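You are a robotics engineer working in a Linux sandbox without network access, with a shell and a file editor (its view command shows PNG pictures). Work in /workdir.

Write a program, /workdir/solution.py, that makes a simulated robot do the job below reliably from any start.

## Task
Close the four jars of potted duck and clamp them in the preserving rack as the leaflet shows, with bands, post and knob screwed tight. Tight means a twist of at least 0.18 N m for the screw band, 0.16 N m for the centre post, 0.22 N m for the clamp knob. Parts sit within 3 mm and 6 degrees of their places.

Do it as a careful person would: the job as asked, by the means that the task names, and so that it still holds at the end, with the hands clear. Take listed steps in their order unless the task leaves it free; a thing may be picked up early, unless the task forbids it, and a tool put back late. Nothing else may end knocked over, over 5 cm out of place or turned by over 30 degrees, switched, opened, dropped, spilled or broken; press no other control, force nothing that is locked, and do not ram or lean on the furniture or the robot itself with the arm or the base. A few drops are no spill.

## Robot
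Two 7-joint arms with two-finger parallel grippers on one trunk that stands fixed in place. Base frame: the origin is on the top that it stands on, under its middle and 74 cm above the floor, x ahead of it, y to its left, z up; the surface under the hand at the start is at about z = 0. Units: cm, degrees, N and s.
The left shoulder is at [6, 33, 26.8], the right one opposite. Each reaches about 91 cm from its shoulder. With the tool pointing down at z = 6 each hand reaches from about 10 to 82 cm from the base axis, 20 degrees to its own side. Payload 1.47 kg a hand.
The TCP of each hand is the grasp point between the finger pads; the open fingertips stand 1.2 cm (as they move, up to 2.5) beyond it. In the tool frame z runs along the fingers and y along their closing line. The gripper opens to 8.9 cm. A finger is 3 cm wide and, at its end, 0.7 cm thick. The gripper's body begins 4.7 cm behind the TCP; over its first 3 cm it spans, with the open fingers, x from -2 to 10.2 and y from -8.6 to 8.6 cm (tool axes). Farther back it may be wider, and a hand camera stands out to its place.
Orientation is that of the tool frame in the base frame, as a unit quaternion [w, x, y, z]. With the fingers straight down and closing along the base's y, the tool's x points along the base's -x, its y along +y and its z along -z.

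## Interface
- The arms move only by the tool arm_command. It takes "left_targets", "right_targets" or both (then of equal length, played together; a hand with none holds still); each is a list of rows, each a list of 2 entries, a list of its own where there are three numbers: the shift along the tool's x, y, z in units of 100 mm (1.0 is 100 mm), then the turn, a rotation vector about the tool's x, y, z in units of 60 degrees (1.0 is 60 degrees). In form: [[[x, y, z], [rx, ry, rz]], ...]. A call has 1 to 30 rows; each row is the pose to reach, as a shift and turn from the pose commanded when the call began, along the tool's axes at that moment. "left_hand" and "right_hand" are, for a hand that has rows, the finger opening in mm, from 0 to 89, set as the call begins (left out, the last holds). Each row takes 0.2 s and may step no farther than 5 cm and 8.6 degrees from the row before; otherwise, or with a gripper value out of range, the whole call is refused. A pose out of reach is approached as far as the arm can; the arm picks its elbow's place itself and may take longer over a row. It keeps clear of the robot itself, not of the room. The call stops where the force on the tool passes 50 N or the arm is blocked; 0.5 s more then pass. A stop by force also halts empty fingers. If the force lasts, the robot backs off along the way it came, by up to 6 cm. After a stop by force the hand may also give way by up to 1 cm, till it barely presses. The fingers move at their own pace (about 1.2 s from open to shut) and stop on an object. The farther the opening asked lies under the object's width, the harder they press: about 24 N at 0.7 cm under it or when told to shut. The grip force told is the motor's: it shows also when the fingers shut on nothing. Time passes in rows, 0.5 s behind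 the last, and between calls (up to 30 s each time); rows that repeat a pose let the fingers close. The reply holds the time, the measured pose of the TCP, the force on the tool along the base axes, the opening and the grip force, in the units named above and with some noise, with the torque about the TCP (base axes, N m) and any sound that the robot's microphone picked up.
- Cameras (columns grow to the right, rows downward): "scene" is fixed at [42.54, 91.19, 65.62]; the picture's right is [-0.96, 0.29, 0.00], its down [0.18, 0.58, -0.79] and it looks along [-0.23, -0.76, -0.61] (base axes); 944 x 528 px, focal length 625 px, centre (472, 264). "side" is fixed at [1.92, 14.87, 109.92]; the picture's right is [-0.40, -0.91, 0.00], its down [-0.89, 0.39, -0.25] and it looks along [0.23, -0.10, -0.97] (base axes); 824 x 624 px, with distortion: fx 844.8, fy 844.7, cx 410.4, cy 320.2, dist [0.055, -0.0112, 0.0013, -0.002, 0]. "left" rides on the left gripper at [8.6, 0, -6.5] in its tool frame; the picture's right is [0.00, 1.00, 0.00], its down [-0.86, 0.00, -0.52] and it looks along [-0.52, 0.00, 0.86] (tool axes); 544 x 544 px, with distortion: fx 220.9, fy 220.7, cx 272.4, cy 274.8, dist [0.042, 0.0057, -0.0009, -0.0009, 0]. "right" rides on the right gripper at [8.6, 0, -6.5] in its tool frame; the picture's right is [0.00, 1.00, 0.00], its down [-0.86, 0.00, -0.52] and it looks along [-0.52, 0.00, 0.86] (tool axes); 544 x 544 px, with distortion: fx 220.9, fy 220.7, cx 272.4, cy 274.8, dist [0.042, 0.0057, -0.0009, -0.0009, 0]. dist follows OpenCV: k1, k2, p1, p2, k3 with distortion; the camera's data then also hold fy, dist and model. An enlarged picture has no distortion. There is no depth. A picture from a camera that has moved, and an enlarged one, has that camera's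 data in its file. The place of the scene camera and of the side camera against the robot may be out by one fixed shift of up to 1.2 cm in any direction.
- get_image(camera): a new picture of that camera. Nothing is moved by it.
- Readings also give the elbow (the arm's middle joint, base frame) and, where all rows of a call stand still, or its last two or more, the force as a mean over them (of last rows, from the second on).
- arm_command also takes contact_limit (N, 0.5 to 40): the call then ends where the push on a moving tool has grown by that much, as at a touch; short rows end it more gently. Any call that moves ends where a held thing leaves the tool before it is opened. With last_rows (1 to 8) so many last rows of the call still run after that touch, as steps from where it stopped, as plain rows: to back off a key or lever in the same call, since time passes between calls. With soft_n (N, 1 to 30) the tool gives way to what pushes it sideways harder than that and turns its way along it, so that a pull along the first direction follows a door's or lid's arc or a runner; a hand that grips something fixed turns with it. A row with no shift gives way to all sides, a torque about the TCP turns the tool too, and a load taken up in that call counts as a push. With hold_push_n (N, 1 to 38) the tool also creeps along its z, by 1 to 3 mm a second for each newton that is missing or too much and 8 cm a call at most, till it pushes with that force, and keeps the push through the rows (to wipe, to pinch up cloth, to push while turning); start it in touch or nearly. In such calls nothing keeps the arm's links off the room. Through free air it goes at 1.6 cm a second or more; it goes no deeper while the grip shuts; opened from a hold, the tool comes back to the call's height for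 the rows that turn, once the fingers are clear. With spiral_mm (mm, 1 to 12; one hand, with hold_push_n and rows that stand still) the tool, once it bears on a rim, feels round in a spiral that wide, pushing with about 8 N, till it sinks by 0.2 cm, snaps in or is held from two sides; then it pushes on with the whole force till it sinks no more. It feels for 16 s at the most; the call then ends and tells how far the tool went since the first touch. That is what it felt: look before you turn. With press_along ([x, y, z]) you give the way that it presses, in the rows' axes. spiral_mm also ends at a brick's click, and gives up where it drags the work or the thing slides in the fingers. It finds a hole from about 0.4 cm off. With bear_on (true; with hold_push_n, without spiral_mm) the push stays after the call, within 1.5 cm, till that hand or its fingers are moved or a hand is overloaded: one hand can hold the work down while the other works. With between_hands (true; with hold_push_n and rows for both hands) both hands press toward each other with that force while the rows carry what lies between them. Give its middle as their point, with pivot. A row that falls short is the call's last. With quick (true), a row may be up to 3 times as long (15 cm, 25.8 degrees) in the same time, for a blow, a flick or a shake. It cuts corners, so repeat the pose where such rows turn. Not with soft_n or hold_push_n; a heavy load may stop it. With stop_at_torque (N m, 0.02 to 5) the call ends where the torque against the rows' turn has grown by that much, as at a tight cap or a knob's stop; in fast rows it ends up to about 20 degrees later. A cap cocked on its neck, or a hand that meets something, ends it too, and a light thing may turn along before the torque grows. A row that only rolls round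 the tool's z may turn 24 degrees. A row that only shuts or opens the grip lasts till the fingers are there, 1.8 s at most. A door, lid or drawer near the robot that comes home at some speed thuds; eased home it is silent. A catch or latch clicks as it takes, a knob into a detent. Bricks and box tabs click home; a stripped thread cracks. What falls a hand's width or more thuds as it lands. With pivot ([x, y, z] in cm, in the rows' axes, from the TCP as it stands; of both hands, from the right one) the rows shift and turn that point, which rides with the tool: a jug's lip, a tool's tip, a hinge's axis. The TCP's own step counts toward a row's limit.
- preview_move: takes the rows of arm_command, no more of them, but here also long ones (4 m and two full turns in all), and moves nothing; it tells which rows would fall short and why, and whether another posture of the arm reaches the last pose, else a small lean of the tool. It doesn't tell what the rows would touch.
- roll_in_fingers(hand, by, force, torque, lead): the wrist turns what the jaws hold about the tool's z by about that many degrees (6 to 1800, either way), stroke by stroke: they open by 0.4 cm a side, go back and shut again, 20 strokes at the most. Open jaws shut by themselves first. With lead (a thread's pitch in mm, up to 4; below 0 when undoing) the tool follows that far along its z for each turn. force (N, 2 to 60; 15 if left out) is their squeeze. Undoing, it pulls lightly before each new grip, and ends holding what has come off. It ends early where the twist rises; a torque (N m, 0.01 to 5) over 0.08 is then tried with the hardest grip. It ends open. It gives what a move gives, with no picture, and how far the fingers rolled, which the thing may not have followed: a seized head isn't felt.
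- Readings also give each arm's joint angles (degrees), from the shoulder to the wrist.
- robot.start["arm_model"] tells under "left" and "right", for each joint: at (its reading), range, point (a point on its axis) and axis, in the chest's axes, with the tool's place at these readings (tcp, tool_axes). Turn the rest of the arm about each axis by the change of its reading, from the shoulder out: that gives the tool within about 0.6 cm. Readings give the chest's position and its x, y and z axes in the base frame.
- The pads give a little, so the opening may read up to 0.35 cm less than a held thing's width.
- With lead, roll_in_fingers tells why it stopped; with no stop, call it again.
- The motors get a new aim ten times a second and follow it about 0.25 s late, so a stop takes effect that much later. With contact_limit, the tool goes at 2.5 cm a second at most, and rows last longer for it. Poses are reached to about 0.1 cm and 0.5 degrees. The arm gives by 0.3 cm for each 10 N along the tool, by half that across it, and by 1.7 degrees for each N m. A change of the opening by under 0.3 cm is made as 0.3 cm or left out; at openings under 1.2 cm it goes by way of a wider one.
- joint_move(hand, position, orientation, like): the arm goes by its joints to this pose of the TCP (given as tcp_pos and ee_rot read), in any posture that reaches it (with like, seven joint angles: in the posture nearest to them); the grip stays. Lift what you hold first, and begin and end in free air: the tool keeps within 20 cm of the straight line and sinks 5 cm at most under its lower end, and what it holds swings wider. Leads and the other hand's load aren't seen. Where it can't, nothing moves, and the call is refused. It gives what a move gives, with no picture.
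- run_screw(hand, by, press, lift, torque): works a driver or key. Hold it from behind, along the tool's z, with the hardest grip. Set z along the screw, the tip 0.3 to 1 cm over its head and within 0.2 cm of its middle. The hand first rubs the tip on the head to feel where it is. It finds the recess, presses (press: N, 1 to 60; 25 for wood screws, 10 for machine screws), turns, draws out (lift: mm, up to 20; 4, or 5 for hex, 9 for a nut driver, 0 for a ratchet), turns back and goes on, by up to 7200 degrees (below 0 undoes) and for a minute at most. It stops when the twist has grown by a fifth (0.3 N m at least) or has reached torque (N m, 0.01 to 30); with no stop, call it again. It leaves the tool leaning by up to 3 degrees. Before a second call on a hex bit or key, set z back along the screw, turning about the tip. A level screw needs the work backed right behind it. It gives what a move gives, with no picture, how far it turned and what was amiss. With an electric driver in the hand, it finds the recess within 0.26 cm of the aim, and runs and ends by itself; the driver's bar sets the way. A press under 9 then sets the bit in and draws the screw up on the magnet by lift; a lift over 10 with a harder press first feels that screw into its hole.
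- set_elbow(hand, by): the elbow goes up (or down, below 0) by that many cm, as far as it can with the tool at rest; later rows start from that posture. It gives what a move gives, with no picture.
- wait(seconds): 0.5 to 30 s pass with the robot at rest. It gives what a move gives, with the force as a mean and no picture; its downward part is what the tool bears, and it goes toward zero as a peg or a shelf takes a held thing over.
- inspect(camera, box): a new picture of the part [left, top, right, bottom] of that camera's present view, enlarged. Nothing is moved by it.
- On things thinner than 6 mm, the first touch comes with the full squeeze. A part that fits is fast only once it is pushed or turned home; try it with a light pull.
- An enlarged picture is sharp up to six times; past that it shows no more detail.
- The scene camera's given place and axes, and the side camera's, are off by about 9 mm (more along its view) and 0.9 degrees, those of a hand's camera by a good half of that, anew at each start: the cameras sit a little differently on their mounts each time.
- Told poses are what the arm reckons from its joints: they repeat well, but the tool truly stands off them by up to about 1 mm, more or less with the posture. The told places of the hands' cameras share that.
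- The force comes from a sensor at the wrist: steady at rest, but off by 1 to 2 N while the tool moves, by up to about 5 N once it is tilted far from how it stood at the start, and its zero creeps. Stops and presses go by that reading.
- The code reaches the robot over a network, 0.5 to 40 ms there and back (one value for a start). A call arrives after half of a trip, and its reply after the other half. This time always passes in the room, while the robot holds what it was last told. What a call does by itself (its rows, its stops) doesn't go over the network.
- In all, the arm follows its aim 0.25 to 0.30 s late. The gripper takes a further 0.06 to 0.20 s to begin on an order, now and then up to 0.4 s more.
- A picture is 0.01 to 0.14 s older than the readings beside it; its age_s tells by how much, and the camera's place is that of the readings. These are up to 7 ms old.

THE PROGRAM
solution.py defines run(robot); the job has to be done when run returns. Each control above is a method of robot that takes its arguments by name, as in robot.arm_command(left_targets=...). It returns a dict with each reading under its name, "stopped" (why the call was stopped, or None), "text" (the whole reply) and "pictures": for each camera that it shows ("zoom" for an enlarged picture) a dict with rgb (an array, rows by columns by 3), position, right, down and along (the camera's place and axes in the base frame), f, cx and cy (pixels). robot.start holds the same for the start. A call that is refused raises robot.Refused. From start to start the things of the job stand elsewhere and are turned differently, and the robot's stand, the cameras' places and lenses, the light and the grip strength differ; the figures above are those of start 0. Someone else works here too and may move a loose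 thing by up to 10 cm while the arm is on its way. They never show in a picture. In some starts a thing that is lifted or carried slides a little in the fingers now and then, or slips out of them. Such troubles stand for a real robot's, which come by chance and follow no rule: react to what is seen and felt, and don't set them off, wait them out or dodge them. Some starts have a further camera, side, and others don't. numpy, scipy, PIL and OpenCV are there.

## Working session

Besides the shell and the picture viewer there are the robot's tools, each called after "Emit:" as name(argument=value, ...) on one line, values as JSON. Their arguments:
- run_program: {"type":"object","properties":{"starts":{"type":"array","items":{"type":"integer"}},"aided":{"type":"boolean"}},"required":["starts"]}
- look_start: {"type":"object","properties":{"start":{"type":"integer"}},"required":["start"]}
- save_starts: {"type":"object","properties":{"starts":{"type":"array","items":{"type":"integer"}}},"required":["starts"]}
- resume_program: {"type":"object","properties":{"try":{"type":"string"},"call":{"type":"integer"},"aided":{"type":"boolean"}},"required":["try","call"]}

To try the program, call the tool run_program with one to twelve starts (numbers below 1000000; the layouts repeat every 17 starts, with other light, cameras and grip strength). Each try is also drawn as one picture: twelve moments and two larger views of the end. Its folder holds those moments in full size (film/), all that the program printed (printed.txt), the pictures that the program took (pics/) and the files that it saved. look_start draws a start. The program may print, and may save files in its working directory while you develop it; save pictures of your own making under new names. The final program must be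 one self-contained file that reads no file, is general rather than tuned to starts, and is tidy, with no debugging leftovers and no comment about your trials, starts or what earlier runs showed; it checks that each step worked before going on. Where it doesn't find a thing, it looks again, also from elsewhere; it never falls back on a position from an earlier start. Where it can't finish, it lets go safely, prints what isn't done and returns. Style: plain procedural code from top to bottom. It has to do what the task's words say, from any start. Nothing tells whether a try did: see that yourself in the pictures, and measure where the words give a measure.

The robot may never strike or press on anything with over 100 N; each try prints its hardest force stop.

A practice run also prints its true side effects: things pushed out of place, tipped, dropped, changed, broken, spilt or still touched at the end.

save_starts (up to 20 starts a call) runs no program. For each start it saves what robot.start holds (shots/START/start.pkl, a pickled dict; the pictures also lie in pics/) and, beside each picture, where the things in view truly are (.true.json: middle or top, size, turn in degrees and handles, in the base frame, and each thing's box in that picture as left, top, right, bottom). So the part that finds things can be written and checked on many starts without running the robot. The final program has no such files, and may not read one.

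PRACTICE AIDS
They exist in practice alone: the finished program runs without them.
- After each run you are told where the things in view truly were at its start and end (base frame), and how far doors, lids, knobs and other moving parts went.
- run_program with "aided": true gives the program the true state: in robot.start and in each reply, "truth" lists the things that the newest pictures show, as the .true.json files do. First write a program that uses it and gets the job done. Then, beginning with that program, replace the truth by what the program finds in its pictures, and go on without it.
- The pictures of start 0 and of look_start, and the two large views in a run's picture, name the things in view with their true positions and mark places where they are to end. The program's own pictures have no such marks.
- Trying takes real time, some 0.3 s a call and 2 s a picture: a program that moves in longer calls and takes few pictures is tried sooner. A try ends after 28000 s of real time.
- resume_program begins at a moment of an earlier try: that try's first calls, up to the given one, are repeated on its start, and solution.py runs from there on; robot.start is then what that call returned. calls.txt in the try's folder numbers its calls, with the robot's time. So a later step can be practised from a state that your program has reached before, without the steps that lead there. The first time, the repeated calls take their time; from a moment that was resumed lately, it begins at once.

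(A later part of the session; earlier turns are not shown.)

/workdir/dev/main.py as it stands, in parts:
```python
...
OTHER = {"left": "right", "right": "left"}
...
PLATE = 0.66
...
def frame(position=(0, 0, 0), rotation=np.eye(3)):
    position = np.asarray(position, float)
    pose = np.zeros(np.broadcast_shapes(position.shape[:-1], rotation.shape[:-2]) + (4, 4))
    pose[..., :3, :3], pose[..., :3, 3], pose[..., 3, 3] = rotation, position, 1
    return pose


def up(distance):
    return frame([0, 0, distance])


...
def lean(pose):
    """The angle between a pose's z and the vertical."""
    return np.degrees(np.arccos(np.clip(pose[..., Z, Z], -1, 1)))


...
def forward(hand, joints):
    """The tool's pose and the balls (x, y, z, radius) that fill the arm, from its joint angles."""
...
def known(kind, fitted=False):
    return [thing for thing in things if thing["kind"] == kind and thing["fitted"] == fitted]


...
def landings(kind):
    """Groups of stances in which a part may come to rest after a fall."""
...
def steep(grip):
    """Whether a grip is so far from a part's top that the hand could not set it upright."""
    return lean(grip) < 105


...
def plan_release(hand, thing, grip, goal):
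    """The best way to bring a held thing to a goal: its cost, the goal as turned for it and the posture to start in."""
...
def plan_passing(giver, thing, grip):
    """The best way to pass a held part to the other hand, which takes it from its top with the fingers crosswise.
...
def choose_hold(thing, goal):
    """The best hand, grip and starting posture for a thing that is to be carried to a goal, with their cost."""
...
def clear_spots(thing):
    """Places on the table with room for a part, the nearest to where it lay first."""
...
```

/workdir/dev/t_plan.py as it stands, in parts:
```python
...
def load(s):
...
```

```bash
cd /workdir && sed -n 880,1362p dev/main.py
```

```text
        for hand in SIDE:
            if abs(pitch) <= PARTS[thing["kind"]]["slant"] and 0.15 * abs(pitch) < best[0] - 3:
                cost, grip, joints = plan_hold(hand, thing, pitch)
                if cost < best[0]:
                    cost += plan_release(hand, thing, grip, goal)[0]
                if cost < best[0]:
                    best = (cost, (hand, grip, joints))
    if best[1] is None and "fallen" in LOOKS[thing["kind"]]:
        holds = [(*plan_hold(hand, thing, pitch), hand) for pitch in STEEP_PITCHES for hand in SIDE]
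        for cost, grip, joints, hand in sorted(holds, key=lambda hold: hold[0]):
            if grip is not None and plan_passing(hand, thing, grip)[0] < np.inf:
                return cost, (hand, grip, joints)
    return best


def sight(hand, thing, tilt=False):
    """Measures anew where a thing stands, from close by; tells whether it is there."""
    kind = thing["kind"]
    view = close_view(hand, kind, thing["pose"])
    if tilt:
        pose, score = refit(view, kind, thing["pose"], 0.3)
    elif thing["fitted"] or kind == "rack":
        pose, score = fit(view, kind, thing["pose"], np.multiply(doubt(kind, 0.3, 0), [1, 1, 0.1, 0, 0, 0.3]))
    else:
        pose, score = fit(view, kind, thing["pose"], doubt(kind, 0.5, 0))
    if score > PARTS[kind]["sure"] - 0.15:
        thing["pose"] = pose
    return score > PARTS[kind]["sure"] - 0.15


def apart(pose, other, distance, angle):
    """Whether two poses differ by more than a distance or an angle."""
    step = as_step(inv(pose) @ other)
    return norm(step[:3]) > distance or norm(step[3:]) > angle


def gripping(hand, kind):
    return -0.45 < rig["now"][hand + "_finger_gap"] - PARTS[kind]["width"] < 0.3


def close_in(hand, thing, grip):
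    """Brings the open fingers from a hover round a thing, looking at it on the way; tells whether they got there."""
    kind, planned = thing["kind"], thing["pose"] @ grip
    set_gap(hand, PARTS[kind]["width"] + 1.6)
    for near in (False, True):
        thing["lost"] = not sight(hand, thing, tilt=near and not thing["fitted"])
        if thing["lost"] or apart(planned, thing["pose"] @ grip, 1.5, 7):
            return False
        if glide(hand, thing["pose"] @ grip @ standoff(kind), 1, contact_limit=6):
            return fail(hand, thing, planned)
    glide(hand, thing["pose"] @ grip, 0.3, contact_limit=5)
    if apart(tool(hand), thing["pose"] @ grip, 0.35, 3):
        glide(hand, thing["pose"] @ grip @ standoff(kind), 1)
        return fail(hand, thing, planned)
    return True


def reach_for(hand, thing, grip, joints):
    return close_in(hand, thing, grip) if bring(hand, joints) else fail(hand, thing, thing["pose"] @ grip)


def let_go(hand, kind):
    """Opens the fingers and draws them back from a part."""
    set_gap(hand, PARTS[kind]["width"] + 1.2)
    rig["held"][hand] = None
    glide(hand, tool(hand) @ standoff(kind), 1)


def holding(hand):
    """Measures how the held part sits in the fingers; tells whether it is still there."""
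    thing, grip = rig["held"][hand]
    kind = thing["kind"]
    if gripping(hand, kind):
        square = turned(bearing((0, 0), grip[:3, Y]) - 90)
        guess = tool(hand) @ inv(grip) @ square
        pose, score = fit(close_view(hand, kind, guess, 1), kind, guess, [0.4, 0.08, 0.4, 1.5, 8, 3 * (kind == "cross")])
        if score > 0.3:
            rig["held"][hand] = (thing, square @ inv(pose) @ tool(hand))
        return True
    rig["held"][hand] = None
    thing["lost"] = True
    return False


def pick_up(hand, thing, grip, joints):
    if not reach_for(hand, thing, grip, joints):
        return False
    unladen = rig["now"][hand + "_wrist_force"][Z]
    set_gap(hand, PARTS[thing["kind"]]["width"] - 0.8)
    if not gripping(hand, thing["kind"]):
        fail(hand, thing, tool(hand))
        let_go(hand, thing["kind"])
        return False
    rig["held"][hand] = (thing, grip)
    glide(hand, up(2) @ tool(hand), 0.5)
    if unladen - rig["now"][hand + "_wrist_force"][Z] > HEAVY:
        glide(hand, up(-2) @ tool(hand), 0.5)
        let_go(hand, thing["kind"])
        return fail(hand, thing, thing["pose"] @ grip)
    rise(hand)
    return holding(hand)


def held_pose(hand):
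    return tool(hand) @ inv(rig["held"][hand][1])


def pass_over(giver):
    """Passes a part that is held from below or from the side to the other hand; tells whether that holds it."""
    thing, grip = rig["held"][giver]
    kind, taker, lying = thing["kind"], OTHER[giver], thing["pose"]
    _, giving, take, taking = plan_passing(giver, thing, grip)
    arrived = giving is not None and bring(giver, giving)
    if not (holding(giver) and arrived):
        return False
    thing["pose"] = held_pose(giver)
    if travel(taker, taking) and close_in(taker, thing, take):
        set_gap(taker, PARTS[kind]["width"] - 0.8)
        if gripping(taker, kind):
            rig["held"][taker] = (thing, take)
    thing["pose"] = lying
    empty = giver if rig["held"][taker] else taker
    let_go(empty, kind)
    glide(empty, tool(empty) @ up(-6), 2)
    return holding(OTHER[empty]) and empty == giver


def clear_spots(thing):
    """Places on the table with room for a part, the nearest to where it lay first."""
    spots = thing["pose"][:2, 3] + np.mgrid[-40:41:4, -60:61:4].reshape(2, -1).T
    free = (np.abs(spots[:, X] - 31) < 13) & (np.abs(spots[:, Y] - 15) < 50)
    for other in things:
        if other is not thing and PARTS[other["kind"]]["body"]:
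            reach = PARTS[other["kind"]]["body"][0][0] + PARTS[thing["kind"]]["body"][0][0]
            free &= norm(spots - other["pose"][:2, 3], axis=1) > reach + 1.5
    return sorted(spots[free], key=lambda spot: norm(spot - thing["pose"][:2, 3]))


def put_down(hand):
    """Sets the held part down on a clear spot, upright if the grip allows."""
    thing, grip = rig["held"][hand]
    body = PARTS[thing["kind"]]["body"]
    stance = levelled(thing["pose"]) if steep(grip) else frame()
    height = 1 + np.interp(lean(stance), (0, 90, 180), (0, body[0][0], body[-1][2]))
    fail(hand, thing, thing["pose"] @ grip)
    for spot in clear_spots(thing)[:60]:
        _, goal, joints = plan_release(hand, thing, grip, frame([*spot, height], stance[:3, :3]))
        if goal is not None and bring(hand, joints):
            glide(hand, up(1.5) @ goal @ grip, 1.5, contact_limit=5)
            break
    for _ in range(8):
        if not gripping(hand, thing["kind"]) or glide(hand, up(-3) @ tool(hand), 0.1, contact_limit=4):
            break
    thing["pose"], thing["lost"] = held_pose(hand), not gripping(hand, thing["kind"])
    let_go(hand, thing["kind"])


# ---------------------------------------------------------------- putting parts in place

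def lower_onto(hand, goal):
    """Lowers the held part from just over its seat till it bears; tells whether it went home."""
    part = PARTS[rig["held"][hand][0]["kind"]]
    grip = rig["held"][hand][1]
    for _ in range(2):
        glide(hand, goal @ up(part["entry"] + 0.4) @ grip, 0.5, contact_limit=5)
    seated = goal[Z, 3] + part["rest"] + 0.3
    for push in (4, 7):
        glide(hand, goal @ up(-0.2) @ grip, 0.1, contact_limit=push)
        if held_pose(hand)[Z, 3] < seated:
            return True
    steer(hand, np.zeros((3, 6)), hold_push_n=6, spiral_mm=3, press_along=(-tool(hand)[Z, :3]).tolist())
    return held_pose(hand)[Z, 3] < seated


def set_on(hand, seat, offset):
    """Carries the held part to its place on a seat and lets it go there; tells whether it sits."""
    thing = rig["held"][hand][0]
    kind = thing["kind"]
    for _ in range(3):
        _, goal, joints = plan_release(hand, thing, rig["held"][hand][1], seat["pose"] @ offset)
        if goal is None:
            return False
        turned_offset = inv(seat["pose"]) @ goal
        arrived = bring(hand, joints)
        if not holding(hand):
            return False
        if not arrived:
            fail(hand, thing, goal @ rig["held"][hand][1])
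            continue
        seat["lost"] = not sight(hand, seat)
        if seat["lost"]:
            return False
        goal = seat["pose"] @ turned_offset
        glide(hand, goal @ up(PARTS[kind]["entry"] + 1.5) @ rig["held"][hand][1], 1.5, contact_limit=6)
        if not holding(hand):
            return False
        if lower_onto(hand, goal):
            resting = goal @ up(PARTS[kind]["rest"])
            drag = (held_pose(hand) - resting)[:3, 3] * (1, 1, 0)
            let_go(hand, kind)
            thing["pose"] = frame(drag) @ resting
            thing["lost"] = not sight(hand, thing, tilt=True)
            thing["fitted"] = not thing["lost"] and not apart(thing["pose"], frame(drag) @ resting, 0.5, 6)
            if thing["fitted"]:
                thing["pose"] = resting
            seat["lost"] = norm(drag) > 0.4
            return thing["fitted"]
        fail(hand, thing, goal @ rig["held"][hand][1])
        rise(hand)
        if not holding(hand):
            return False
    return False


def find_rack_again():
    """Looks for the rack anew and takes what is fitted to it along to where it stands now."""
    rack = known("rack")[0]
    forget(rack)
    survey(["rack"])
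    if missing(["rack"]):
        raise RuntimeError("the rack is not to be seen")
    found = known("rack")[0]
    forget(found)
    things.append(rack)
    poses = levelled(found["pose"]) @ turned(np.arange(0, 360, 90))
    poses[:, Z, 3] = 0
    shift = poses[np.argmax(poses[:, :3, X] @ rack["pose"][:3, X])] @ inv(rack["pose"])
    for thing in things:
        if thing["fitted"] or thing is rack:
            thing["pose"], thing["lost"] = shift @ thing["pose"], False


def next_parts(kind, goal):
    """The loose parts of a kind to choose from: first any that lie at the goal, last those elsewhere in the rack."""
    def within(distance, pose):
        return [thing for thing in known(kind) if norm((centre_of(kind, thing["pose"]) - pose[:3, 3])[:2]) < distance]

    in_rack = [id(thing) for thing in within(9, known("rack")[0]["pose"])]
    return within(7, goal) or [thing for thing in known(kind) if id(thing) not in in_rack] or known(kind)


def install(kind, seat, offset):
    """Fetches a part of a kind and sets it on a seat."""
    hand = "left"
    for _ in range(14):
        if missing([kind]):
            search(hand, kind)
        goal = seat["pose"] @ offset
        resting = goal @ up(PARTS[kind]["rest"])
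        for thing in known(kind):
            if kind != "cross" and norm((thing["pose"] - resting)[:3, 3]) < 0.45 and lean(thing["pose"]) < 5:
                thing["pose"], thing["fitted"] = resting, True
                return thing
        plans = [(*choose_hold(thing, goal), thing) for thing in next_parts(kind, goal)]
        _, plan, thing = min(plans, key=lambda each: each[0], default=(np.inf, None, None))
        if plan is None:
            raise RuntimeError(f"no {kind} is to be seen within reach")
        hand, grip, joints = plan
        if pick_up(hand, thing, grip, joints) and steep(grip):
            pass_over(hand)
            hand = OTHER[hand] if rig["held"][OTHER[hand]] else hand
        done = rig["held"][hand] and not steep(rig["held"][hand][1]) and set_on(hand, seat, offset)
        if rig["held"][hand]:
            put_down(hand)
        if seat["lost"]:
            find_rack_again()
        if done:
            return thing
        if thing["lost"]:
            forget(thing)
    raise RuntimeError(f"the {kind} could not be put in its place")


# ---------------------------------------------------------------- screwing

def reach_to_turn(thing, roll):
    """Brings a hand's open fingers round a fitted part, along its axis; returns the hand and the grip."""
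    for _ in range(5):
        plans = [(*plan_hold(hand, thing, 0, roll), hand) for hand in SIDE]
        _, grip, joints, hand = min(plans, key=lambda each: each[0])
        if grip is not None and reach_for(hand, thing, grip, joints):
            return hand, grip
        if thing["lost"]:
            find_rack_again()
    raise RuntimeError(f"the {thing['kind']} cannot be reached to screw it")


def gone_down(hand, thing, home):
    """Lets go of a part that has been turned and looks whether it sits at its home."""
    let_go(hand, thing["kind"])
    thing["pose"] = home
    down = sight(hand, thing, tilt=True) and lean(thing["pose"]) < 4 and thing["pose"][Z, 3] < home[Z, 3] + 0.22
    thing["pose"] = frame(thing["pose"][:3, 3], home[:3, :3])
    return down


def twist_felt(hand, thing):
    """The torque on a hand about a thing's upright axis, in N m."""
    lever = (tool(hand)[:3, 3] - thing["pose"][:3, 3]) / 100
    return (rig["now"][hand + "_ft_torque"] + np.cross(lever, rig["now"][hand + "_wrist_force"]))[Z]


def twist_tight(hand, thing):
    """Turns a part in small steps till the wrist feels that it is tight; tells whether it did.

    It aims well above the twist asked for, and settles for less only where the fingers slip.
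    """
    part, start, most = PARTS[thing["kind"]], tool(hand), 0
    step = as_step(inv(start) @ thing["pose"] @ turned(-2) @ inv(thing["pose"]) @ start)
    for _ in range(12):
        steer(hand, np.zeros((3, 6)))
        slack, before = twist_felt(hand, thing), most
        set_gap(hand, part["width"] - 0.8)
        for _ in range(STROKE // 2):
            steer(hand, [step] * 4)
            most = max(most, twist_felt(hand, thing) - slack)
            if most > 1.45 * part["tight"]:
                return True
        if most == before > 1.15 * part["tight"]:
            return True
        set_gap(hand, part["width"] + 1)
        glide(hand, start)
    return False


def screw_home(thing):
    """Screws the post or the knob down till it is tight."""
    kind, part = thing["kind"], PARTS[thing["kind"]]
    height = thing["pose"][Z, 3] - part["rest"]
    for _ in range(3):
        hand, _ = reach_to_turn(thing, 90)
        for _ in range(5):
            if order("roll_in_fingers", hand=hand, by=1800, force=15, torque=1.2 * part["tight"], lead=1):
                break
        home = up(height - thing["pose"][Z, 3]) @ thing["pose"]
        turn_back(hand)
        tight = twist_tight(hand, thing)
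        thing["tight"] = gone_down(hand, thing, home) and tight
        if thing["tight"]:
            return
    raise RuntimeError(f"the {kind} does not screw down tight")


def turn_back(hand):
    """Rolls the open hand back, if its last joint has no room for a stroke."""
    room = JOINT_HIGH[6] - JOINT_SIGN[hand][6] * rig["now"][hand + "_joint angles"][6]
    if room < 2 * STROKE:
        glide(hand, tool(hand) @ turned(-2 * STROKE))


def run_down(band):
    """Spins a band down its thread, pressing on it so that the jar stands still."""
    part = PARTS["band"]
    height = band["pose"][Z, 3] - part["rest"]
    for _ in range(3):
        hand, grip = reach_to_turn(band, 180)
        home = up(height - band["pose"][Z, 3]) @ band["pose"]
        for left in np.linspace(band["pose"][Z, 3] - height, 0, 4)[:3]:
            glide(hand, up(left) @ home @ grip, 0.5)
            set_gap(hand, part["width"] - 0.8)
            steer(hand, [(0, 0, 0, 0, 0, max(angle, 0)) for angle in range(-24, 181, 12)], hold_push_n=8)
            set_gap(hand, part["width"] + 1)
            glide(hand, up(0.25) @ tool(hand))
            steer(hand, [(0, 0, 0, 0, 0, -angle) for angle in range(20, 181, 20)])
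        if gone_down(hand, band, home):
            return
    raise RuntimeError("a band does not run down its thread")


def plan_tightening(rack, jar, band):
    """Chooses a hand that holds a jar from the side and a grip for the other hand on its band."""
    best = (np.inf, None)
    outward = bearing(rack["pose"][:3, 3], jar["pose"][:3, 3])
    for holder, twister in OTHER.items():
        beside = obstacles(holder, [jar])
        for heading in outward + 180 + np.arange(-70, 71, 10):
            hold = pointing((jar["pose"] @ up(3.7))[:3, 3], heading, 75) @ up(-1.2)
            way = [hovering(hold @ up(-7)), hold @ up(-7), hold @ up(-3.5), hold]
            cost, _, holder_joints = best_way(holder, [way], 7.2, beside, shunned(holder, jar, hold[None]),
                                              limit=min(best[0], BLOCKED))
            if not holder_joints:
                continue
            start = frame(band["pose"][:3, 3], spin(Z, heading + STROKE / 2))
            inner = start @ np.array([grips("band", pitch)[0] for pitch in (0, -15, -30)])
            outer = inner @ standoff("band")
            ways = np.stack([hovering(outer), outer, start @ turned(-STROKE) @ inv(start) @ inner, inner], 1)
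            more, index, twister_joints = best_way(twister, ways, 6.3, obstacles(twister, [jar, band], holder_joints[1]),
                                                   (0, 2, 4) + shunned(twister, band, inner), STROKE)
            if twister_joints and cost + more < best[0]:
                grip = inv(band["pose"]) @ inner[index]
                best = (cost + more, (holder, inv(band["pose"]) @ hold, holder_joints[0], grip, twister_joints[0]))
    return best[1]


def steady(hand, band, hold):
    """Takes hold of a band's jar from a hover beside it; tells whether it did."""
    set_gap(hand, 7.2)
    if glide(hand, band["pose"] @ hold @ up(-7), 1.5, contact_limit=8):
        return False
    band["lost"] = not sight(hand, band)
    if band["lost"] or glide(hand, band["pose"] @ hold @ up(-5), 1, contact_limit=8):
        return False
    glide(hand, band["pose"] @ hold, 0.4, contact_limit=6)
    if apart(tool(hand), band["pose"] @ hold, 0.8, 4):
        return False
    set_gap(hand, PARTS["jar"]["width"] - 0.8)
    return gripping(hand, "jar")


def tighten(rack, jar, band):
    """Tightens a band with one hand while the other holds its jar."""
    for _ in range(5):
        plan = plan_tightening(rack, jar, band)
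        if plan is None:
            break
        holder, hold, holder_joints, grip, twister_joints = plan
        twister = OTHER[holder]
        if bring(holder, holder_joints):
            if steady(holder, band, hold):
                if travel(twister, twister_joints) and close_in(twister, band, grip):
                    tight = twist_tight(twister, band)
                    band["tight"] = gone_down(twister, band, band["pose"]) and tight
                park(twister)
            set_gap(holder, 7.2)
            if tool(holder)[Z, 3] < HOVER / 2:
                glide(holder, band["pose"] @ hold @ up(-7), 1)
            rise(holder)
        if band["tight"]:
            return
        fail(holder, jar, band["pose"] @ hold)
        if band["lost"]:
            find_rack_again()
    raise RuntimeError("a band cannot be tightened")


# ---------------------------------------------------------------- the job

def begin(robot):
    things.clear()
    rig.update(robot=robot, now=robot.start, held=dict.fromkeys(SIDE), mount=dict.fromkeys(SIDE, frame()))
    rig["lens"] = {hand: inv(tool(hand)) @ camera_pose(robot.start["pictures"][hand]) for hand in SIDE}
    rig["parked"] = {hand: rest_posture(hand, pointing([28, 74 * side, 36], 62 * side)) for hand, side in SIDE.items()}


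def assemble():
    take_stock()
    rack = known("rack")[0]
    post = install("post", rack, up(PLATE))
    screw_home(post)
    jars = [install("jar", rack, frame([x, y, PLATE])) for x, y in RINGS]
    lids = [install("lid", jar, up(6.56)) for jar in jars]
    bands = []
    for lid in lids:
        bands.append(install("band", lid, up(-0.51)))
        run_down(bands[-1])
    for jar, band in zip(jars, bands):
        tighten(rack, jar, band)
    post["pose"] = frame(post["pose"][:3, 3], rack["pose"][:3, :3])
    cross = install("cross", post, up(8.14))
    screw_home(install("knob", cross, up(1.8)))


def report():
    """Prints what is not done."""
    for kind in ("post", "jar", "lid", "band", "cross", "knob"):
        fitted = known(kind, fitted=True)
        if len(fitted) < PARTS[kind]["count"]:
            print(f"Not done: {PARTS[kind]['count'] - len(fitted)} x {kind} not in place.")
        if "tight" in PARTS[kind] and not all(thing["tight"] for thing in fitted):
            print(f"Not done: {sum(not thing['tight'] for thing in fitted)} x {kind} not screwed tight.")


def run(robot):
    begin(robot)
    try:
        assemble()
    except (RuntimeError, robot.Refused) as trouble:
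        print(f"Stopped: {trouble}.")
    for hand in SIDE:
        if rig["held"][hand]:
            put_down(hand)
        park(hand)
    report()
```

```bash
cd /workdir && cat dev/trace.py; echo -----; cat dev/x2.py; echo -----; cat dev/t_plan.py; echo ----; cat dev/t_tight.py; cat v/p_new.txt
```

```text
# ================= development tracing =================
import pickle, time, traceback
np.set_printoptions(precision=2, suppress=True, linewidth=200)
_t = dict(n=0)
def _log(*a): print('[%4.0f]' % rig['now']['time_s'], *a, flush=True)
def _pose(p): return '%s lean %.1f' % (p[:3, 3], lean(p))
def _draw(view, kind, pose, name):
    im = (255 * (view['rgb'][:, :, ::-1] / 255.) ** 0.8).astype(np.uint8).copy()
    for u in pixels(view, pose, outline(LOOKS[kind], (inv(pose) @ view['pose'])[:3, 3])[0]):
        cv2.circle(im, (int(u[0]), int(u[1])), 1, (255, 0, 255), -1)
    cv2.imwrite(name + '.jpg', im, [1, 85])
def _things():
    for t in things: _log('   thing', t['kind'], 'fitted' if t['fitted'] else '', (t['pose'] @ up(PARTS[t['kind']]['body'][-1][2] / 2 if PARTS[t['kind']]['body'] else 0))[:3, 3], 'lean %.0f score %.2f' % (lean(t['pose']), t['score']))
_order = order
def order(control, **a):
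    try: s = _order(control, **a)
    except Exception as e:
        _log('REFUSED', control, {k: np.round(v, 1).tolist() if k in ('position', 'like') else v for k, v in a.items() if 'targets' not in k}, str(e)[:200]); raise
    n = rig['now']; h = a.get('hand') or ('left' if 'left_targets' in a else 'right')
    skip = ('time_s', 'left_', 'right_', 'chest')
    ex = ' | '.join(l for l in n['text'].split('\n') if l and not l.startswith(skip) and 'allow a turn' not in l)
    q = np.array(n[h + '_joint angles'])
    d = ' DIFF %.0f' % np.abs(q - a['like']).max() if 'like' in a and np.abs(q - a['like']).max() > 15 else ''
    _log(control[:5], h[0], {k: v for k, v in a.items() if k not in ('hand', 'position', 'orientation', 'like') and 'targets' not in k} or '', n[h + '_tcp_pos'], 'q', q.round().astype(int).tolist(), 'gap', n[h + '_finger_gap'], 'F', n[h + '_wrist_force'], 'Tz', n[h + '_ft_torque'][2], d, 'STOP ' + s if s else '', ex[:250])
    return s
_NAMES = dict(rack='rack', post='post', jar='jar', lid='lid', band='band', cross='cross', knob='knob', leaflet='leaflet')
def enlarged(hand, box):
    r = rig['robot'].inspect(camera=hand, box=[int(edge) for edge in box]); _t['truth'] = r.get('truth')
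    return r['pictures']['zoom']
def _true(kind, p):
    c = (p @ up(PARTS[kind]['body'][-1][2] / 2 if PARTS[kind]['body'] else 0))[:3, 3]
    ts = [t for t in _t.get('truth') or [] if kind in t['name']]
    if not ts: return ''
    t = min(ts, key=lambda t: norm(c - t['centre']))
    return 'TRUE off %s tilt %s yaw %s' % (np.array(t['centre']) - c, t['tilt'], t['yaw'])
def _alltruth(tag, kinds=None):
    if 'truth' not in rig['robot'].start: return
    r = rig['robot'].get_image(camera='scene')
    _log('TRUTH', tag, [(t['name'].split()[-1], t['centre'], t['yaw'], t['tilt']) for t in r['truth'] if not kinds or t['name'].split()[-1] in kinds])
_fit = fit
def fit(view, kind, pose, spread, *a, **k):
    p, s = _fit(view, kind, pose, spread, *a, **k)
    if view['rgb'].shape[1] < 1000:
        _t['n'] += 1; d = inv(pose) @ p
        _log('  fit#%d' % _t['n'], kind, _pose(p), 'score %.2f' % s, 'delta', as_step(d), _true(kind, p)); _draw(view, kind, p, 'fit%03d_%s' % (_t['n'], kind))
    return p, s
_calibrate = calibrate
def calibrate(hand, rack):
    ok = _calibrate(hand, rack); _log('MOUNT', hand, ok, as_step(rig['mount'][hand]).round(4).tolist()); return ok

def _wrap(name, show):
    f = globals()[name]
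    def g(*a, **k):
        _log('>>', name, show(*a, **k)); r = f(*a, **k)
        _log('<<', name, r if isinstance(r, (bool, np.bool_)) else '')
        if isinstance(r, (bool, np.bool_)) and not r: _alltruth(name)
        return r
    globals()[name] = g
def _wrap2(name):
    f = globals()[name]
    def g(hand, thing):
        ks = ('rack', 'post', 'knob', 'cross') if thing['kind'] != 'band' else None
        if ks: _alltruth('before twist', ks)
        r = f(hand, thing)
        if ks: _alltruth('after twist', ks)
        return r
    globals()[name] = g
_wrap('install', lambda kind, *a, **k: kind)
_wrap('pick_up', lambda hand, thing, grip, *a: '%s %s %s pitch %.0f' % (hand, thing['kind'], _pose(thing['pose']), 180 - lean(grip)))
_wrap('set_on', lambda hand, *a: hand)
_wrap('lower_onto', lambda hand, goal: '%s goal %s' % (hand, goal[:3, 3]))
_wrap('screw_home', lambda thing: thing['kind'])
_wrap('run_down', lambda *a: '')
_wrap('tighten', lambda *a: '')
_wrap2('twist_tight')
_wrap('twist_tight', lambda hand, thing: hand + ' ' + thing['kind'])
_wrap('put_down', lambda hand: hand)
_wrap('pass_over', lambda hand: hand)
_wrap('search', lambda hand, kind: hand + ' ' + kind)
_look_for = look_for
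def look_for(hand, kind):
    f = _look_for(hand, kind); _log('FINDS', hand, kind, ['%s lean %.0f %.2f %s' % (centre_of(kind, t['pose']), lean(t['pose']), t['score'], _true(kind, t['pose'])) for t in f]); return f
_wrap('find_rack_again', lambda: '')
_wrap('gone_down', lambda *a: '')
_wrap('steady', lambda hand, *a: hand)
_wrap('look_around', lambda hand, kinds: '%s %s' % (hand, kinds))
_run = run
def run(robot):
    import sys
    try: _run(robot)
    except Exception: traceback.print_exc(file=sys.stdout)
    _things(); print('-' * 2000)
-----

# ================= experiment: how dropped parts land =================
def _save(view, name, truth):
    cv2.imwrite(name + '.png', view['rgb'][:, :, ::-1])
    pickle.dump(dict(pose=view['pose'], f=view['f'], centre=view['centre'], truth=truth), open(name + '.pkl', 'wb'))
def _truths():
    seen = {}
    for cam in ('scene', 'left', 'right'):
        for t in rig['robot'].get_image(camera=cam)['truth']: seen[(t['name'], tuple(t['centre']))] = t
    return list(seen.values())
def _centre(t): return (t['pose'] @ up(PARTS[t['kind']]['body'][-1][2] / 2))[:3, 3]
def assemble():
    take_stock()
    rack = known('rack')[0]
    rng = np.random.default_rng(int(abs(rack['pose'][0, 3] * 1000)))
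    todo = known('lid') + known('band') + known('knob') + known('cross') + known('post') + known('jar')
    for n, thing in enumerate(todo):
        kind = thing['kind']
        _, plan = choose_hold(thing)
        if plan is None: continue
        hand, grip, joints = plan
        if not pick_up(hand, thing, grip, joints):
            if rig['held'][hand]: put_back(hand)
            continue
        way = rack['pose'][:3, 3] - tool(hand)[:3, 3]; way[2] = 0
        f = rng.uniform(0, max(norm(way) - 10, 1))
        glide(hand, frame(way / norm(way) * f) @ tool(hand))
        step = np.r_[tool(hand)[:3, :3].T @ way / norm(way) * rng.uniform(1, 4), 0, 0, 0]
        at = held_pose(hand)[:3, 3]
        steer(hand, np.arange(1, 6)[:, None] * step, **{hand + '_hand': 10 * PARTS[kind]['width'] + 15})
        rig['held'][hand] = None
        order('wait', seconds=3) if False else rig['robot'].wait(seconds=3)
        ts = [t for t in _truths() if kind in t['name'] and 'board' not in t['name']
              and not any(norm(_centre(o) - t['centre']) < 1 for o in things if o is not thing and o['kind'] == kind)]
        if not ts:
            _log('DROP', kind, 'from', at, 'not seen'); forget(thing); continue
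        t = min(ts, key=lambda t: norm(at - t['centre']))
        _log('DROP', n, kind, 'from', at, 'speed %.0f' % (5 * norm(step)), 'lands', t['centre'], 'tilt', t['tilt'], 'yaw', t['yaw'], 'size', t['size'])
        thing['pose'] = frame(t['centre']) @ up(-PARTS[kind]['body'][-1][2] / 2)
        c = np.array(t['centre'])
        heading = bearing(SHOULDER[hand], c)
        for k, pose in enumerate([pointing([c[0], c[1], 32], heading), pointing([c[0], c[1], 20], heading + 90)]):
            if k and t['tilt'] < 5 and c[2] < 5: break
            _, _, j = best_way(hand, [[pose]], 8.9, obstacles(hand))
            if j and bring(hand, j[0]):
                if k == 0: _save(wide_view(hand), 'd%02d_%s_wide' % (n, kind), _t['truth'])
                _save(close_view(hand, kind, thing['pose'], 4.5 if kind == 'post' else 2), 'd%02d_%s_close%d' % (n, kind, k), _t['truth'])
def report(): pass
def _things(): pass
-----
import sys,pickle,json,glob,time; sys.path.insert(0,'dev')
from main import *
import main
np.set_printoptions(precision=1,suppress=True,linewidth=200)
KIND={'preserving rack':'rack','potted duck jar':'jar','glass lid':'lid','hold-down cross':'cross','screw band':'band','centre post':'post','clamp knob':'knob'}
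class R: pass
def load(s):
    r=R(); r.start=pickle.load(open(f'shots/{s}/start.pkl','rb')); begin(r)
    for f in glob.glob(f'shots/{s}/pics/*.true.json'):
        for t in json.load(open(f))['things']:
            k=KIND[t['name']]; h=PARTS[k]['body'][-1][2]
            p=frame(t['centre'],spin(Z,t['yaw']))@up(-h/2)
            if not any(e['kind']==k and norm(e['pose'][:3,3]-p[:3,3])<1 for e in things):
                things.append(dict(kind=k,pose=p,score=1,fitted=False,failures=[]))
    rack=known('rack')[0]
    things.append(dict(kind='leaflet',pose=frame([min(max(rack['pose'][0,3]+17,48),54),rack['pose'][1,3],0]),score=1,fitted=False,failures=[]))
    return rack
def inst(kind,seat,off):
    goal=seat['pose']@off; t0=time.time()
    plans=[(*choose_hold(t,goal),t) for t in known(kind)]
    if not plans: print('  none',kind); return dict(pose=goal)
    c,p,t=min(plans,key=lambda e:e[0])
    if p is None: print('  INFEASIBLE',kind,t['pose'][:3,3])
    else: print('  %s%s %s c%.0f p%.0f'%(kind,t['pose'][:2,3],p[0][0],c,180-lean(p[1])),'%.0fs'%(time.time()-t0),end=';')
    t['pose']=goal; t['fitted']=True
    if kind in('post','band','knob'):
        print(' turn',['%.0f'%plan_hold(h,t,0,180 if kind=='band' else 90)[0] for h in SIDE],end=';')
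    return t
if __name__=='__main__':
  for s in map(int,sys.argv[1:]):
    rack=load(s); print('start',s,rack['pose'][:2,3],len(things))
    post=inst('post',rack,up(PLATE))
    jars=[inst('jar',rack,frame([x,y,PLATE])) for x,y in RINGS];print()
    lids=[inst('lid',j,up(6.56)) for j in jars];print()
    bands=[inst('band',l,up(-0.51)) for l in lids];print()
    cross=inst('cross',post,up(8.14)); inst('knob',cross,up(1.8));print()
----
import sys; sys.path.insert(0,'dev')
from t_plan import *
for s in map(int,sys.argv[1:]):
    rack=load(s); out='start %d %s'%(s,rack['pose'][:2,3]); t0=time.time()
    known('post')[0].update(pose=rack['pose']@up(PLATE),fitted=True)
    js=known('jar');ls=known('lid');bs=known('band')
    for (x,y),j,l,b in zip(RINGS,js,ls,bs):
        j.update(pose=rack['pose']@frame([x,y,PLATE]),fitted=True); l.update(pose=j['pose']@up(6.56),fitted=True); b.update(pose=j['pose']@up(6.05),fitted=True)
    for j,b in zip(js,bs):
        p=plan_tightening(rack,j,b)
        if p is None: out+=' | NONE'; continue
        h=b['pose']@p[1]
        out+=' | %s from %.0f (out %.0f) p%.0f'%(p[0][0],bearing((0,0),-h[:3,2]),bearing(rack['pose'][:3,3],j['pose'][:3,3]),180-lean(p[3]))
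    print(out,'%.0fs'%(time.time()-t0),flush=True)
start 0 [31.8 17. ] 17
  post[35.4 53.7] l c0 p0 1s; turn ['0', '0'];  jar[35.7 37.2] l c1 p0 8s;  jar[20.3 53.6] l c3 p10 7s;  jar[23.8 35.9] r c8 p20 10s;  jar[19.6 44.8] l c5 p20 3s;
  lid[ 21.2 -16.6] l c4 p0 15s;  lid[15.9 -2.9] l c5 p0 13s;  lid[ 13. -14.] l c8 p10 11s;  lid[  1.3 -19.5] r c13 p30 4s;
  band[ 28.9 -21. ] l c3 p0 6s; turn ['2', '2'];  band[28.2 -1. ] r c3 p0 4s; turn ['2', '2'];  band[28.2 -8.8] r c4 p0 4s; turn ['6', '2'];  band[ 40. -29.] r c5 p0 3s; turn ['2', '2'];
  cross[38.8 -6. ] l c2 p0 0s;  knob[ 27.4 -29.3] l c5 p10 4s; turn ['1', '1'];
start 3 [39.5 10.3] 17
  post[37.5 46.8] l c1 p0 1s; turn ['1', '0'];  jar[45.6 36.2] l c1 p0 5s;  jar[41.7 26.9] l c1 p0 4s;  jar[34.3 36.3] l c1 p0 4s;  jar[23.8 40.3] l c6 p20 2s;
  lid[26.2 -6. ] r c4 p0 13s;  lid[15.6 -4.7] l c5 p0 12s;  lid[ 23.2 -21.9] l c5 p10 9s;  lid[  8.9 -14.1] l c9 p10 7s;
  band[33.2 -6. ] r c3 p0 6s; turn ['3', '2'];  band[ 33.2 -21.6] l c3 p0 5s; turn ['2', '2'];  band[ 40.9 -30.7] r c4 p0 4s; turn ['2', '2'];  band[ 30.6 -32.2] r c5 p10 3s; turn ['3', '3'];
  cross[ 43.8 -11. ] l c2 p0 0s;  knob[ 52.  -30.1] r c4 p0 1s; turn ['1', '1'];
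start 5 [36.5 22.2] 17
  post[39.8 58. ] l c0 p0 1s; turn ['0', '0'];  jar[37.5 40.5] l c1 p0 3s;  jar[28.7 60. ] l c0 p0 2s;  jar[39.5 51. ] l c3 p0 2s;  jar[28.4 46.6] l c3 p0 1s;
  lid[ 26.3 -12.1] l c4 p0 16s;  lid[16.7 -5.5] l c5 p0 14s;  lid[10.8  5.1] l c8 p10 11s;  lid[  6.4 -13.7] r c10 p20 8s;
  band[ 33.2 -11.6] l c4 p0 4s; turn ['3', '2'];  band[32.6  5.9] l c4 p0 3s; turn ['2', '3'];  band[ 46.4 -22.7] r c4 p0 2s; turn ['3', '2'];  band[ 51.8 -12.4] r c4 p0 1s; turn ['2', '2'];
  cross[43.8 -1. ] l c2 p0 0s;  knob[ 35.9 -20.2] l c1 p0 1s; turn ['1', '1'];
start 7 [40.2 23.7] 17
  post[39.8 58. ] l c0 p0 1s; turn ['0', '0'];  jar[36.2 40.6] l c0 p0 3s;  jar[29.  63.2] l c0 p0 2s;  jar[38.8 51. ] l c1 p0 1s;  jar[28.7 49.3] l c1 p0 1s;
  lid[25.8 -4. ] l c4 p0 11s;  lid[ 25.9 -15.5] l c5 p0 12s;  lid[11.4  0.9] r c10 p20 7s;  lid[  8.4 -16.3] l c12 p20 5s;
  band[ 50.  -20.5] r c3 p0 3s; turn ['2', '2'];  band[33.2  4. ] r c4 p0 3s; turn ['4', '2'];  band[ 33.2 -11.6] l c4 p0 2s; turn ['2', 'inf'];  band[33.2 -3.8] r c4 p0 1s; turn ['2', '2'];
  cross[43.8 -1. ] l c2 p0 0s;  knob[ 42.1 -12. ] l c1 p0 1s; turn ['1', '1'];
start 9 [36.7  6.4] 17
  post[39.8 43. ] l c1 p0 1s; turn ['1', '0'];  jar[31.6 32.6] l c2 p10 5s;  jar[43.7 25.6] l c0 p0 3s;  jar[42.4 34.4] l c1 p0 3s;  jar[21.2 35.4] l c6 p30 3s;
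  lid[ 26.2 -26.6] l c5 p10 16s;  lid[15.3 -9.7] l c5 p0 10s;  lid[ 22.3 -20.1] l c6 p10 7s;  lid[ 22.1 -35.2] r c10 p30 5s;
  band[ 33.2 -11. ] r c4 p0 6s; turn ['5', '2'];  band[ 33.2 -26.6] l c4 p0 5s; turn ['2', '2'];  band[ 33.2 -18.8] l c3 p0 4s; turn ['2', '2'];  band[ 33.2 -34.4] r c5 p0 3s; turn ['5', '3'];
  cross[ 43.8 -16. ] l c2 p0 0s;  knob[ 43.3 -35.5] r c2 p0 1s; turn ['1', '1'];
start 12 [31. 36.] 17
  post[34.8 73. ] l c3 p0 1s; turn ['3', 'inf'];  jar[41.9 75.1] l c0 p0 3s;  jar[25.3 74.7] l c0 p0 2s;  jar[38.9 66.3] l c5 p10 5s;  jar[22.2 52.7] l c8 p10 6s;
  lid[20.1  4.9] l c4 p0 13s;  lid[21.2 19. ] l c7 p20 14s;  lid[10.8  3.6] l c10 p20 10s;  lid[ 1.1 18.1] l c12 p30 6s;
  band[28.2  3.4] l c4 p0 5s; turn ['2', 'inf'];  band[29.7 -4.3] l c4 p0 5s; turn ['2', 'inf'];  band[28.2 19. ] l c6 p10 7s; turn ['9', 'inf'];  band[28.2 11.2] r c6 p10 3s; turn ['10', '6'];
  cross[38.8 14. ] l c3 p0 0s;  knob[46.8 -7.6] l c4 p0 1s; turn ['1', 'inf'];
start 13 [34.2 13.5] 17
  post[39.8 48. ] l c0 p0 1s; turn ['0', '0'];  jar[34.1 52.9] l c0 p0 5s;  jar[35.9 37.8] l c1 p0 5s;  jar[24.5 31.6] r c3 p10 6s;  jar[21.  42.7] l c5 p20 2s;
  lid[ 23.3 -13.2] l c4 p0 11s;  lid[ 26.2 -29.4] l c6 p10 9s;  lid[ 2.8 -9.8] r c12 p0 7s;  lid[ 12.9 -23.9] r c14 p30 3s;
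  band[33.2 -6. ] r c4 p0 5s; turn ['4', '2'];  band[ 47.6 -22.6] r c4 p0 4s; turn ['2', '2'];  band[ 36.1 -24.4] r c4 p0 4s; turn ['3', '2'];  band[ 33.3 -33.8] r c5 p0 3s; turn ['2', '2'];
  cross[ 43.8 -11. ] l c2 p0 0s;  knob[ 44.7 -29.6] r c2 p0 1s; turn ['1', '1'];
start 15 [34.2 20.9] 17
  post[39.8 58. ] l c0 p0 1s; turn ['0', '0'];  jar[44.4 41.4] l c0 p0 4s;  jar[46.3 49.4] l c0 p0 3s;  jar[28.3 54.2] l c4 p0 5s;  jar[21.1 44.9] l c5 p20 3s;
  lid[25.9 -1.7] l c4 p0 12s;  lid[18.6  5.5] l c5 p0 11s;  lid[ 15.9 -21.7] l c10 p20 6s;  lid[ 8.3 -5.4] l c11 p20 3s;
  band[ 33.7 -20.5] l c3 p0 4s; turn ['2', '2'];  band[33.3  2.9] l c4 p0 3s; turn ['2', '2'];  band[33.5 -4.9] r c4 p0 1s; turn ['4', '2'];  band[ 47.4 -23.6] r c3 p0 1s; turn ['3', '2'];
  cross[44. -2.] l c2 p0 0s;  knob[ 40.9 -12.5] l c1 p0 1s; turn ['1', '1'];
```

```bash
cd /workdir && cat > dev/t_fall.py <<'E'
import sys; sys.path.insert(0,'dev')
from t_plan import *
rng=np.random.default_rng(1)
for s in map(int,sys.argv[1:]):
  for kind in ('lid','band','knob','jar','post'):
    for rep in range(3):
        rack=load(s)
        thing=known(kind)[0]
        spots=clear_spots(thing)
        spot=spots[rng.integers(len(spots))]
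        stance=landings(kind)[1]
        stance=stance[rng.integers(len(stance))]
        thing['pose']=frame([*spot,-0.5 if kind in('jar','post') else -1])@stance
        goal=rack['pose']@frame([4.3,4.3,PLATE]) if kind!='post' else rack['pose']@up(PLATE)
        if kind in('lid','band'): goal=goal@up(6.3)
        if kind=='knob': goal=rack['pose']@up(10.5)
        t0=time.time()
        c,p=choose_hold(thing,goal)
        if p is None: print(s,kind,spot,'NONE','%.0fs'%(time.time()-t0),flush=True); continue
        h,grip,j=p
        out='%d %s %s lean %.0f: %s c%.0f pitch %.0f tool lean %.0f steep %s %.0fs'%(s,kind,spot,lean(thing['pose']),h,c,180-lean(grip),180-lean(thing['pose']@grip),steep(grip),time.time()-t0)
        if steep(grip):
            t0=time.time()
            c2,giving,take,taking=plan_passing(h,thing,grip)
            pp=forward(h,giving)[0]@inv(grip)
            out+=' | pass c%.0f part lean %.0f %.0fs'%(c2,lean(pp),time.time()-t0)
            out+=' release c%.0f'%plan_release(OTHER[h],thing,take,goal)[0]
        print(out,flush=True)
E
(OMP_NUM_THREADS=1 timeout 560 python dev/t_fall.py 0 5 > v/fall.txt 2>&1 &) ; OMP_NUM_THREADS=1 timeout 560 python dev/t_tight.py 0 3 9 12 7 2>&1; cat v/fall.txt
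```

```text
start 0 [31.8 17. ] | r from -65 (out -35) p15 | l from 95 (out 55) p0 | l from 95 (out 145) p0 | r from -85 (out -125) p0 1s
start 3 [39.5 10.3] | r from -75 (out -45) p15 | l from 75 (out 45) p15 | l from 95 (out 135) p0 | l from -135 (out -135) p15 1s
start 9 [36.7  6.4] | r from -77 (out -47) p15 | l from 73 (out 43) p15 | l from 93 (out 133) p0 | r from -97 (out -137) p0 1s
start 12 [31. 36.] | r from -64 (out -44) p0 | l from 86 (out 46) p30 | l from 116 (out 136) p30 | r from -94 (out -134) p0 1s
start 7 [40.2 23.7] | r from -143 (out -133) p0 | r from -73 (out -43) p15 | l from 87 (out 47) p15 | l from 107 (out 137) p0 1s
0 lid [ 31.9 -34.9] lean 180: right c6 pitch 180 tool lean 0 steep True 4s | pass c5 part lean 60 1s release c0
```

```bash
cd /workdir && sleep 200; cat v/fall.txt
```

```text
0 lid [ 31.9 -34.9] lean 180: right c6 pitch 180 tool lean 0 steep True 4s | pass c5 part lean 60 1s release c0
0 lid [43.9 25.1] lean 180: left c3 pitch 180 tool lean 0 steep True 3s | pass c6 part lean 60 2s release c0
0 lid [43.9 41.1] lean 180: left c3 pitch 180 tool lean 0 steep True 2s | pass c6 part lean 60 2s release c0
0 band [36.2 59. ] lean 180: left c4 pitch 180 tool lean 0 steep True 2s | pass c5 part lean 60 1s release c0
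0 band [28.2  3. ] lean 180: right c3 pitch 180 tool lean 0 steep True 3s | pass c5 part lean 60 2s release c0
0 band [20.2 -9. ] lean 180: left c3 pitch 180 tool lean 0 steep True 4s | pass c5 part lean 60 1s release c0
0 knob [27.4 30.7] lean 180: right c6 pitch 180 tool lean 0 steep True 3s | pass c5 part lean 60 2s release c0
0 knob [39.4 30.7] lean 180: left c4 pitch 180 tool lean 0 steep True 3s | pass c6 part lean 60 1s release c0
0 knob [ 19.4 -33.3] lean 180: right c16 pitch 165 tool lean 15 steep True 2s | pass c5 part lean 60 1s release c0
0 jar [27.6 60.8] lean 90: left c22 pitch 60 tool lean 33 steep False 0s
0 jar [39.6 44.8] lean 90: left c14 pitch 60 tool lean 33 steep False 1s
0 jar [43.6 28.8] lean 90: left c15 pitch 45 tool lean 47 steep False 2s
0 post [27.4 61.7] NONE 0s
0 post [43.4 41.7] lean 90: left c15 pitch 60 tool lean 30 steep False 1s
0 post [31.4 53.7] lean 90: left c14 pitch 45 tool lean 45 steep False 1s
5 lid [24.7 30.5] lean 180: right c8 pitch 165 tool lean 15 steep True 3s | pass c5 part lean 60 1s release c0
5 lid [20.7 38.5] lean 180: left c14 pitch 165 tool lean 15 steep True 2s | pass c5 part lean 60 1s release c0
5 lid [20.7 22.5] lean 180: right c8 pitch 165 tool lean 15 steep True 3s | pass c5 part lean 60 1s release c0
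5 band [ 36.6 -34.1] lean 180: right c3 pitch 180 tool lean 0 steep True 4s | pass c5 part lean 60 1s release c0
5 band [20.6 25.9] lean 180: right c7 pitch 165 tool lean 15 steep True 3s | pass c5 part lean 60 1s release c0
5 band [ 24.6 -22.1] lean 180: left c4 pitch 180 tool lean 0 steep True 3s | pass c5 part lean 60 1s release c0
5 knob [19.9 23.8] lean 180: right c8 pitch 165 tool lean 15 steep True 3s | pass c5 part lean 60 1s release c0
5 knob [ 27.9 -20.2] lean 180: left c3 pitch 180 tool lean 0 steep True 4s | pass c5 part lean 60 2s release c0
5 knob [ 23.9 -24.2] lean 180: left c7 pitch 180 tool lean 0 steep True 3s | pass c5 part lean 60 1s release c0
5 jar [43.5 47. ] lean 90: left c10 pitch 120 tool lean 30 steep True 2s | pass c3 part lean 90 1s release c0
5 jar [23.5 -5. ] lean 90: left c9 pitch 45 tool lean 45 steep False 1s
5 jar [19.5 43. ] lean 90: left c8 pitch 20 tool lean 70 steep False 1s
5 post [27.8  2. ] NONE 0s
5 post [27.8 34. ] NONE 0s
5 post [35.8 58. ] NONE 0s
```

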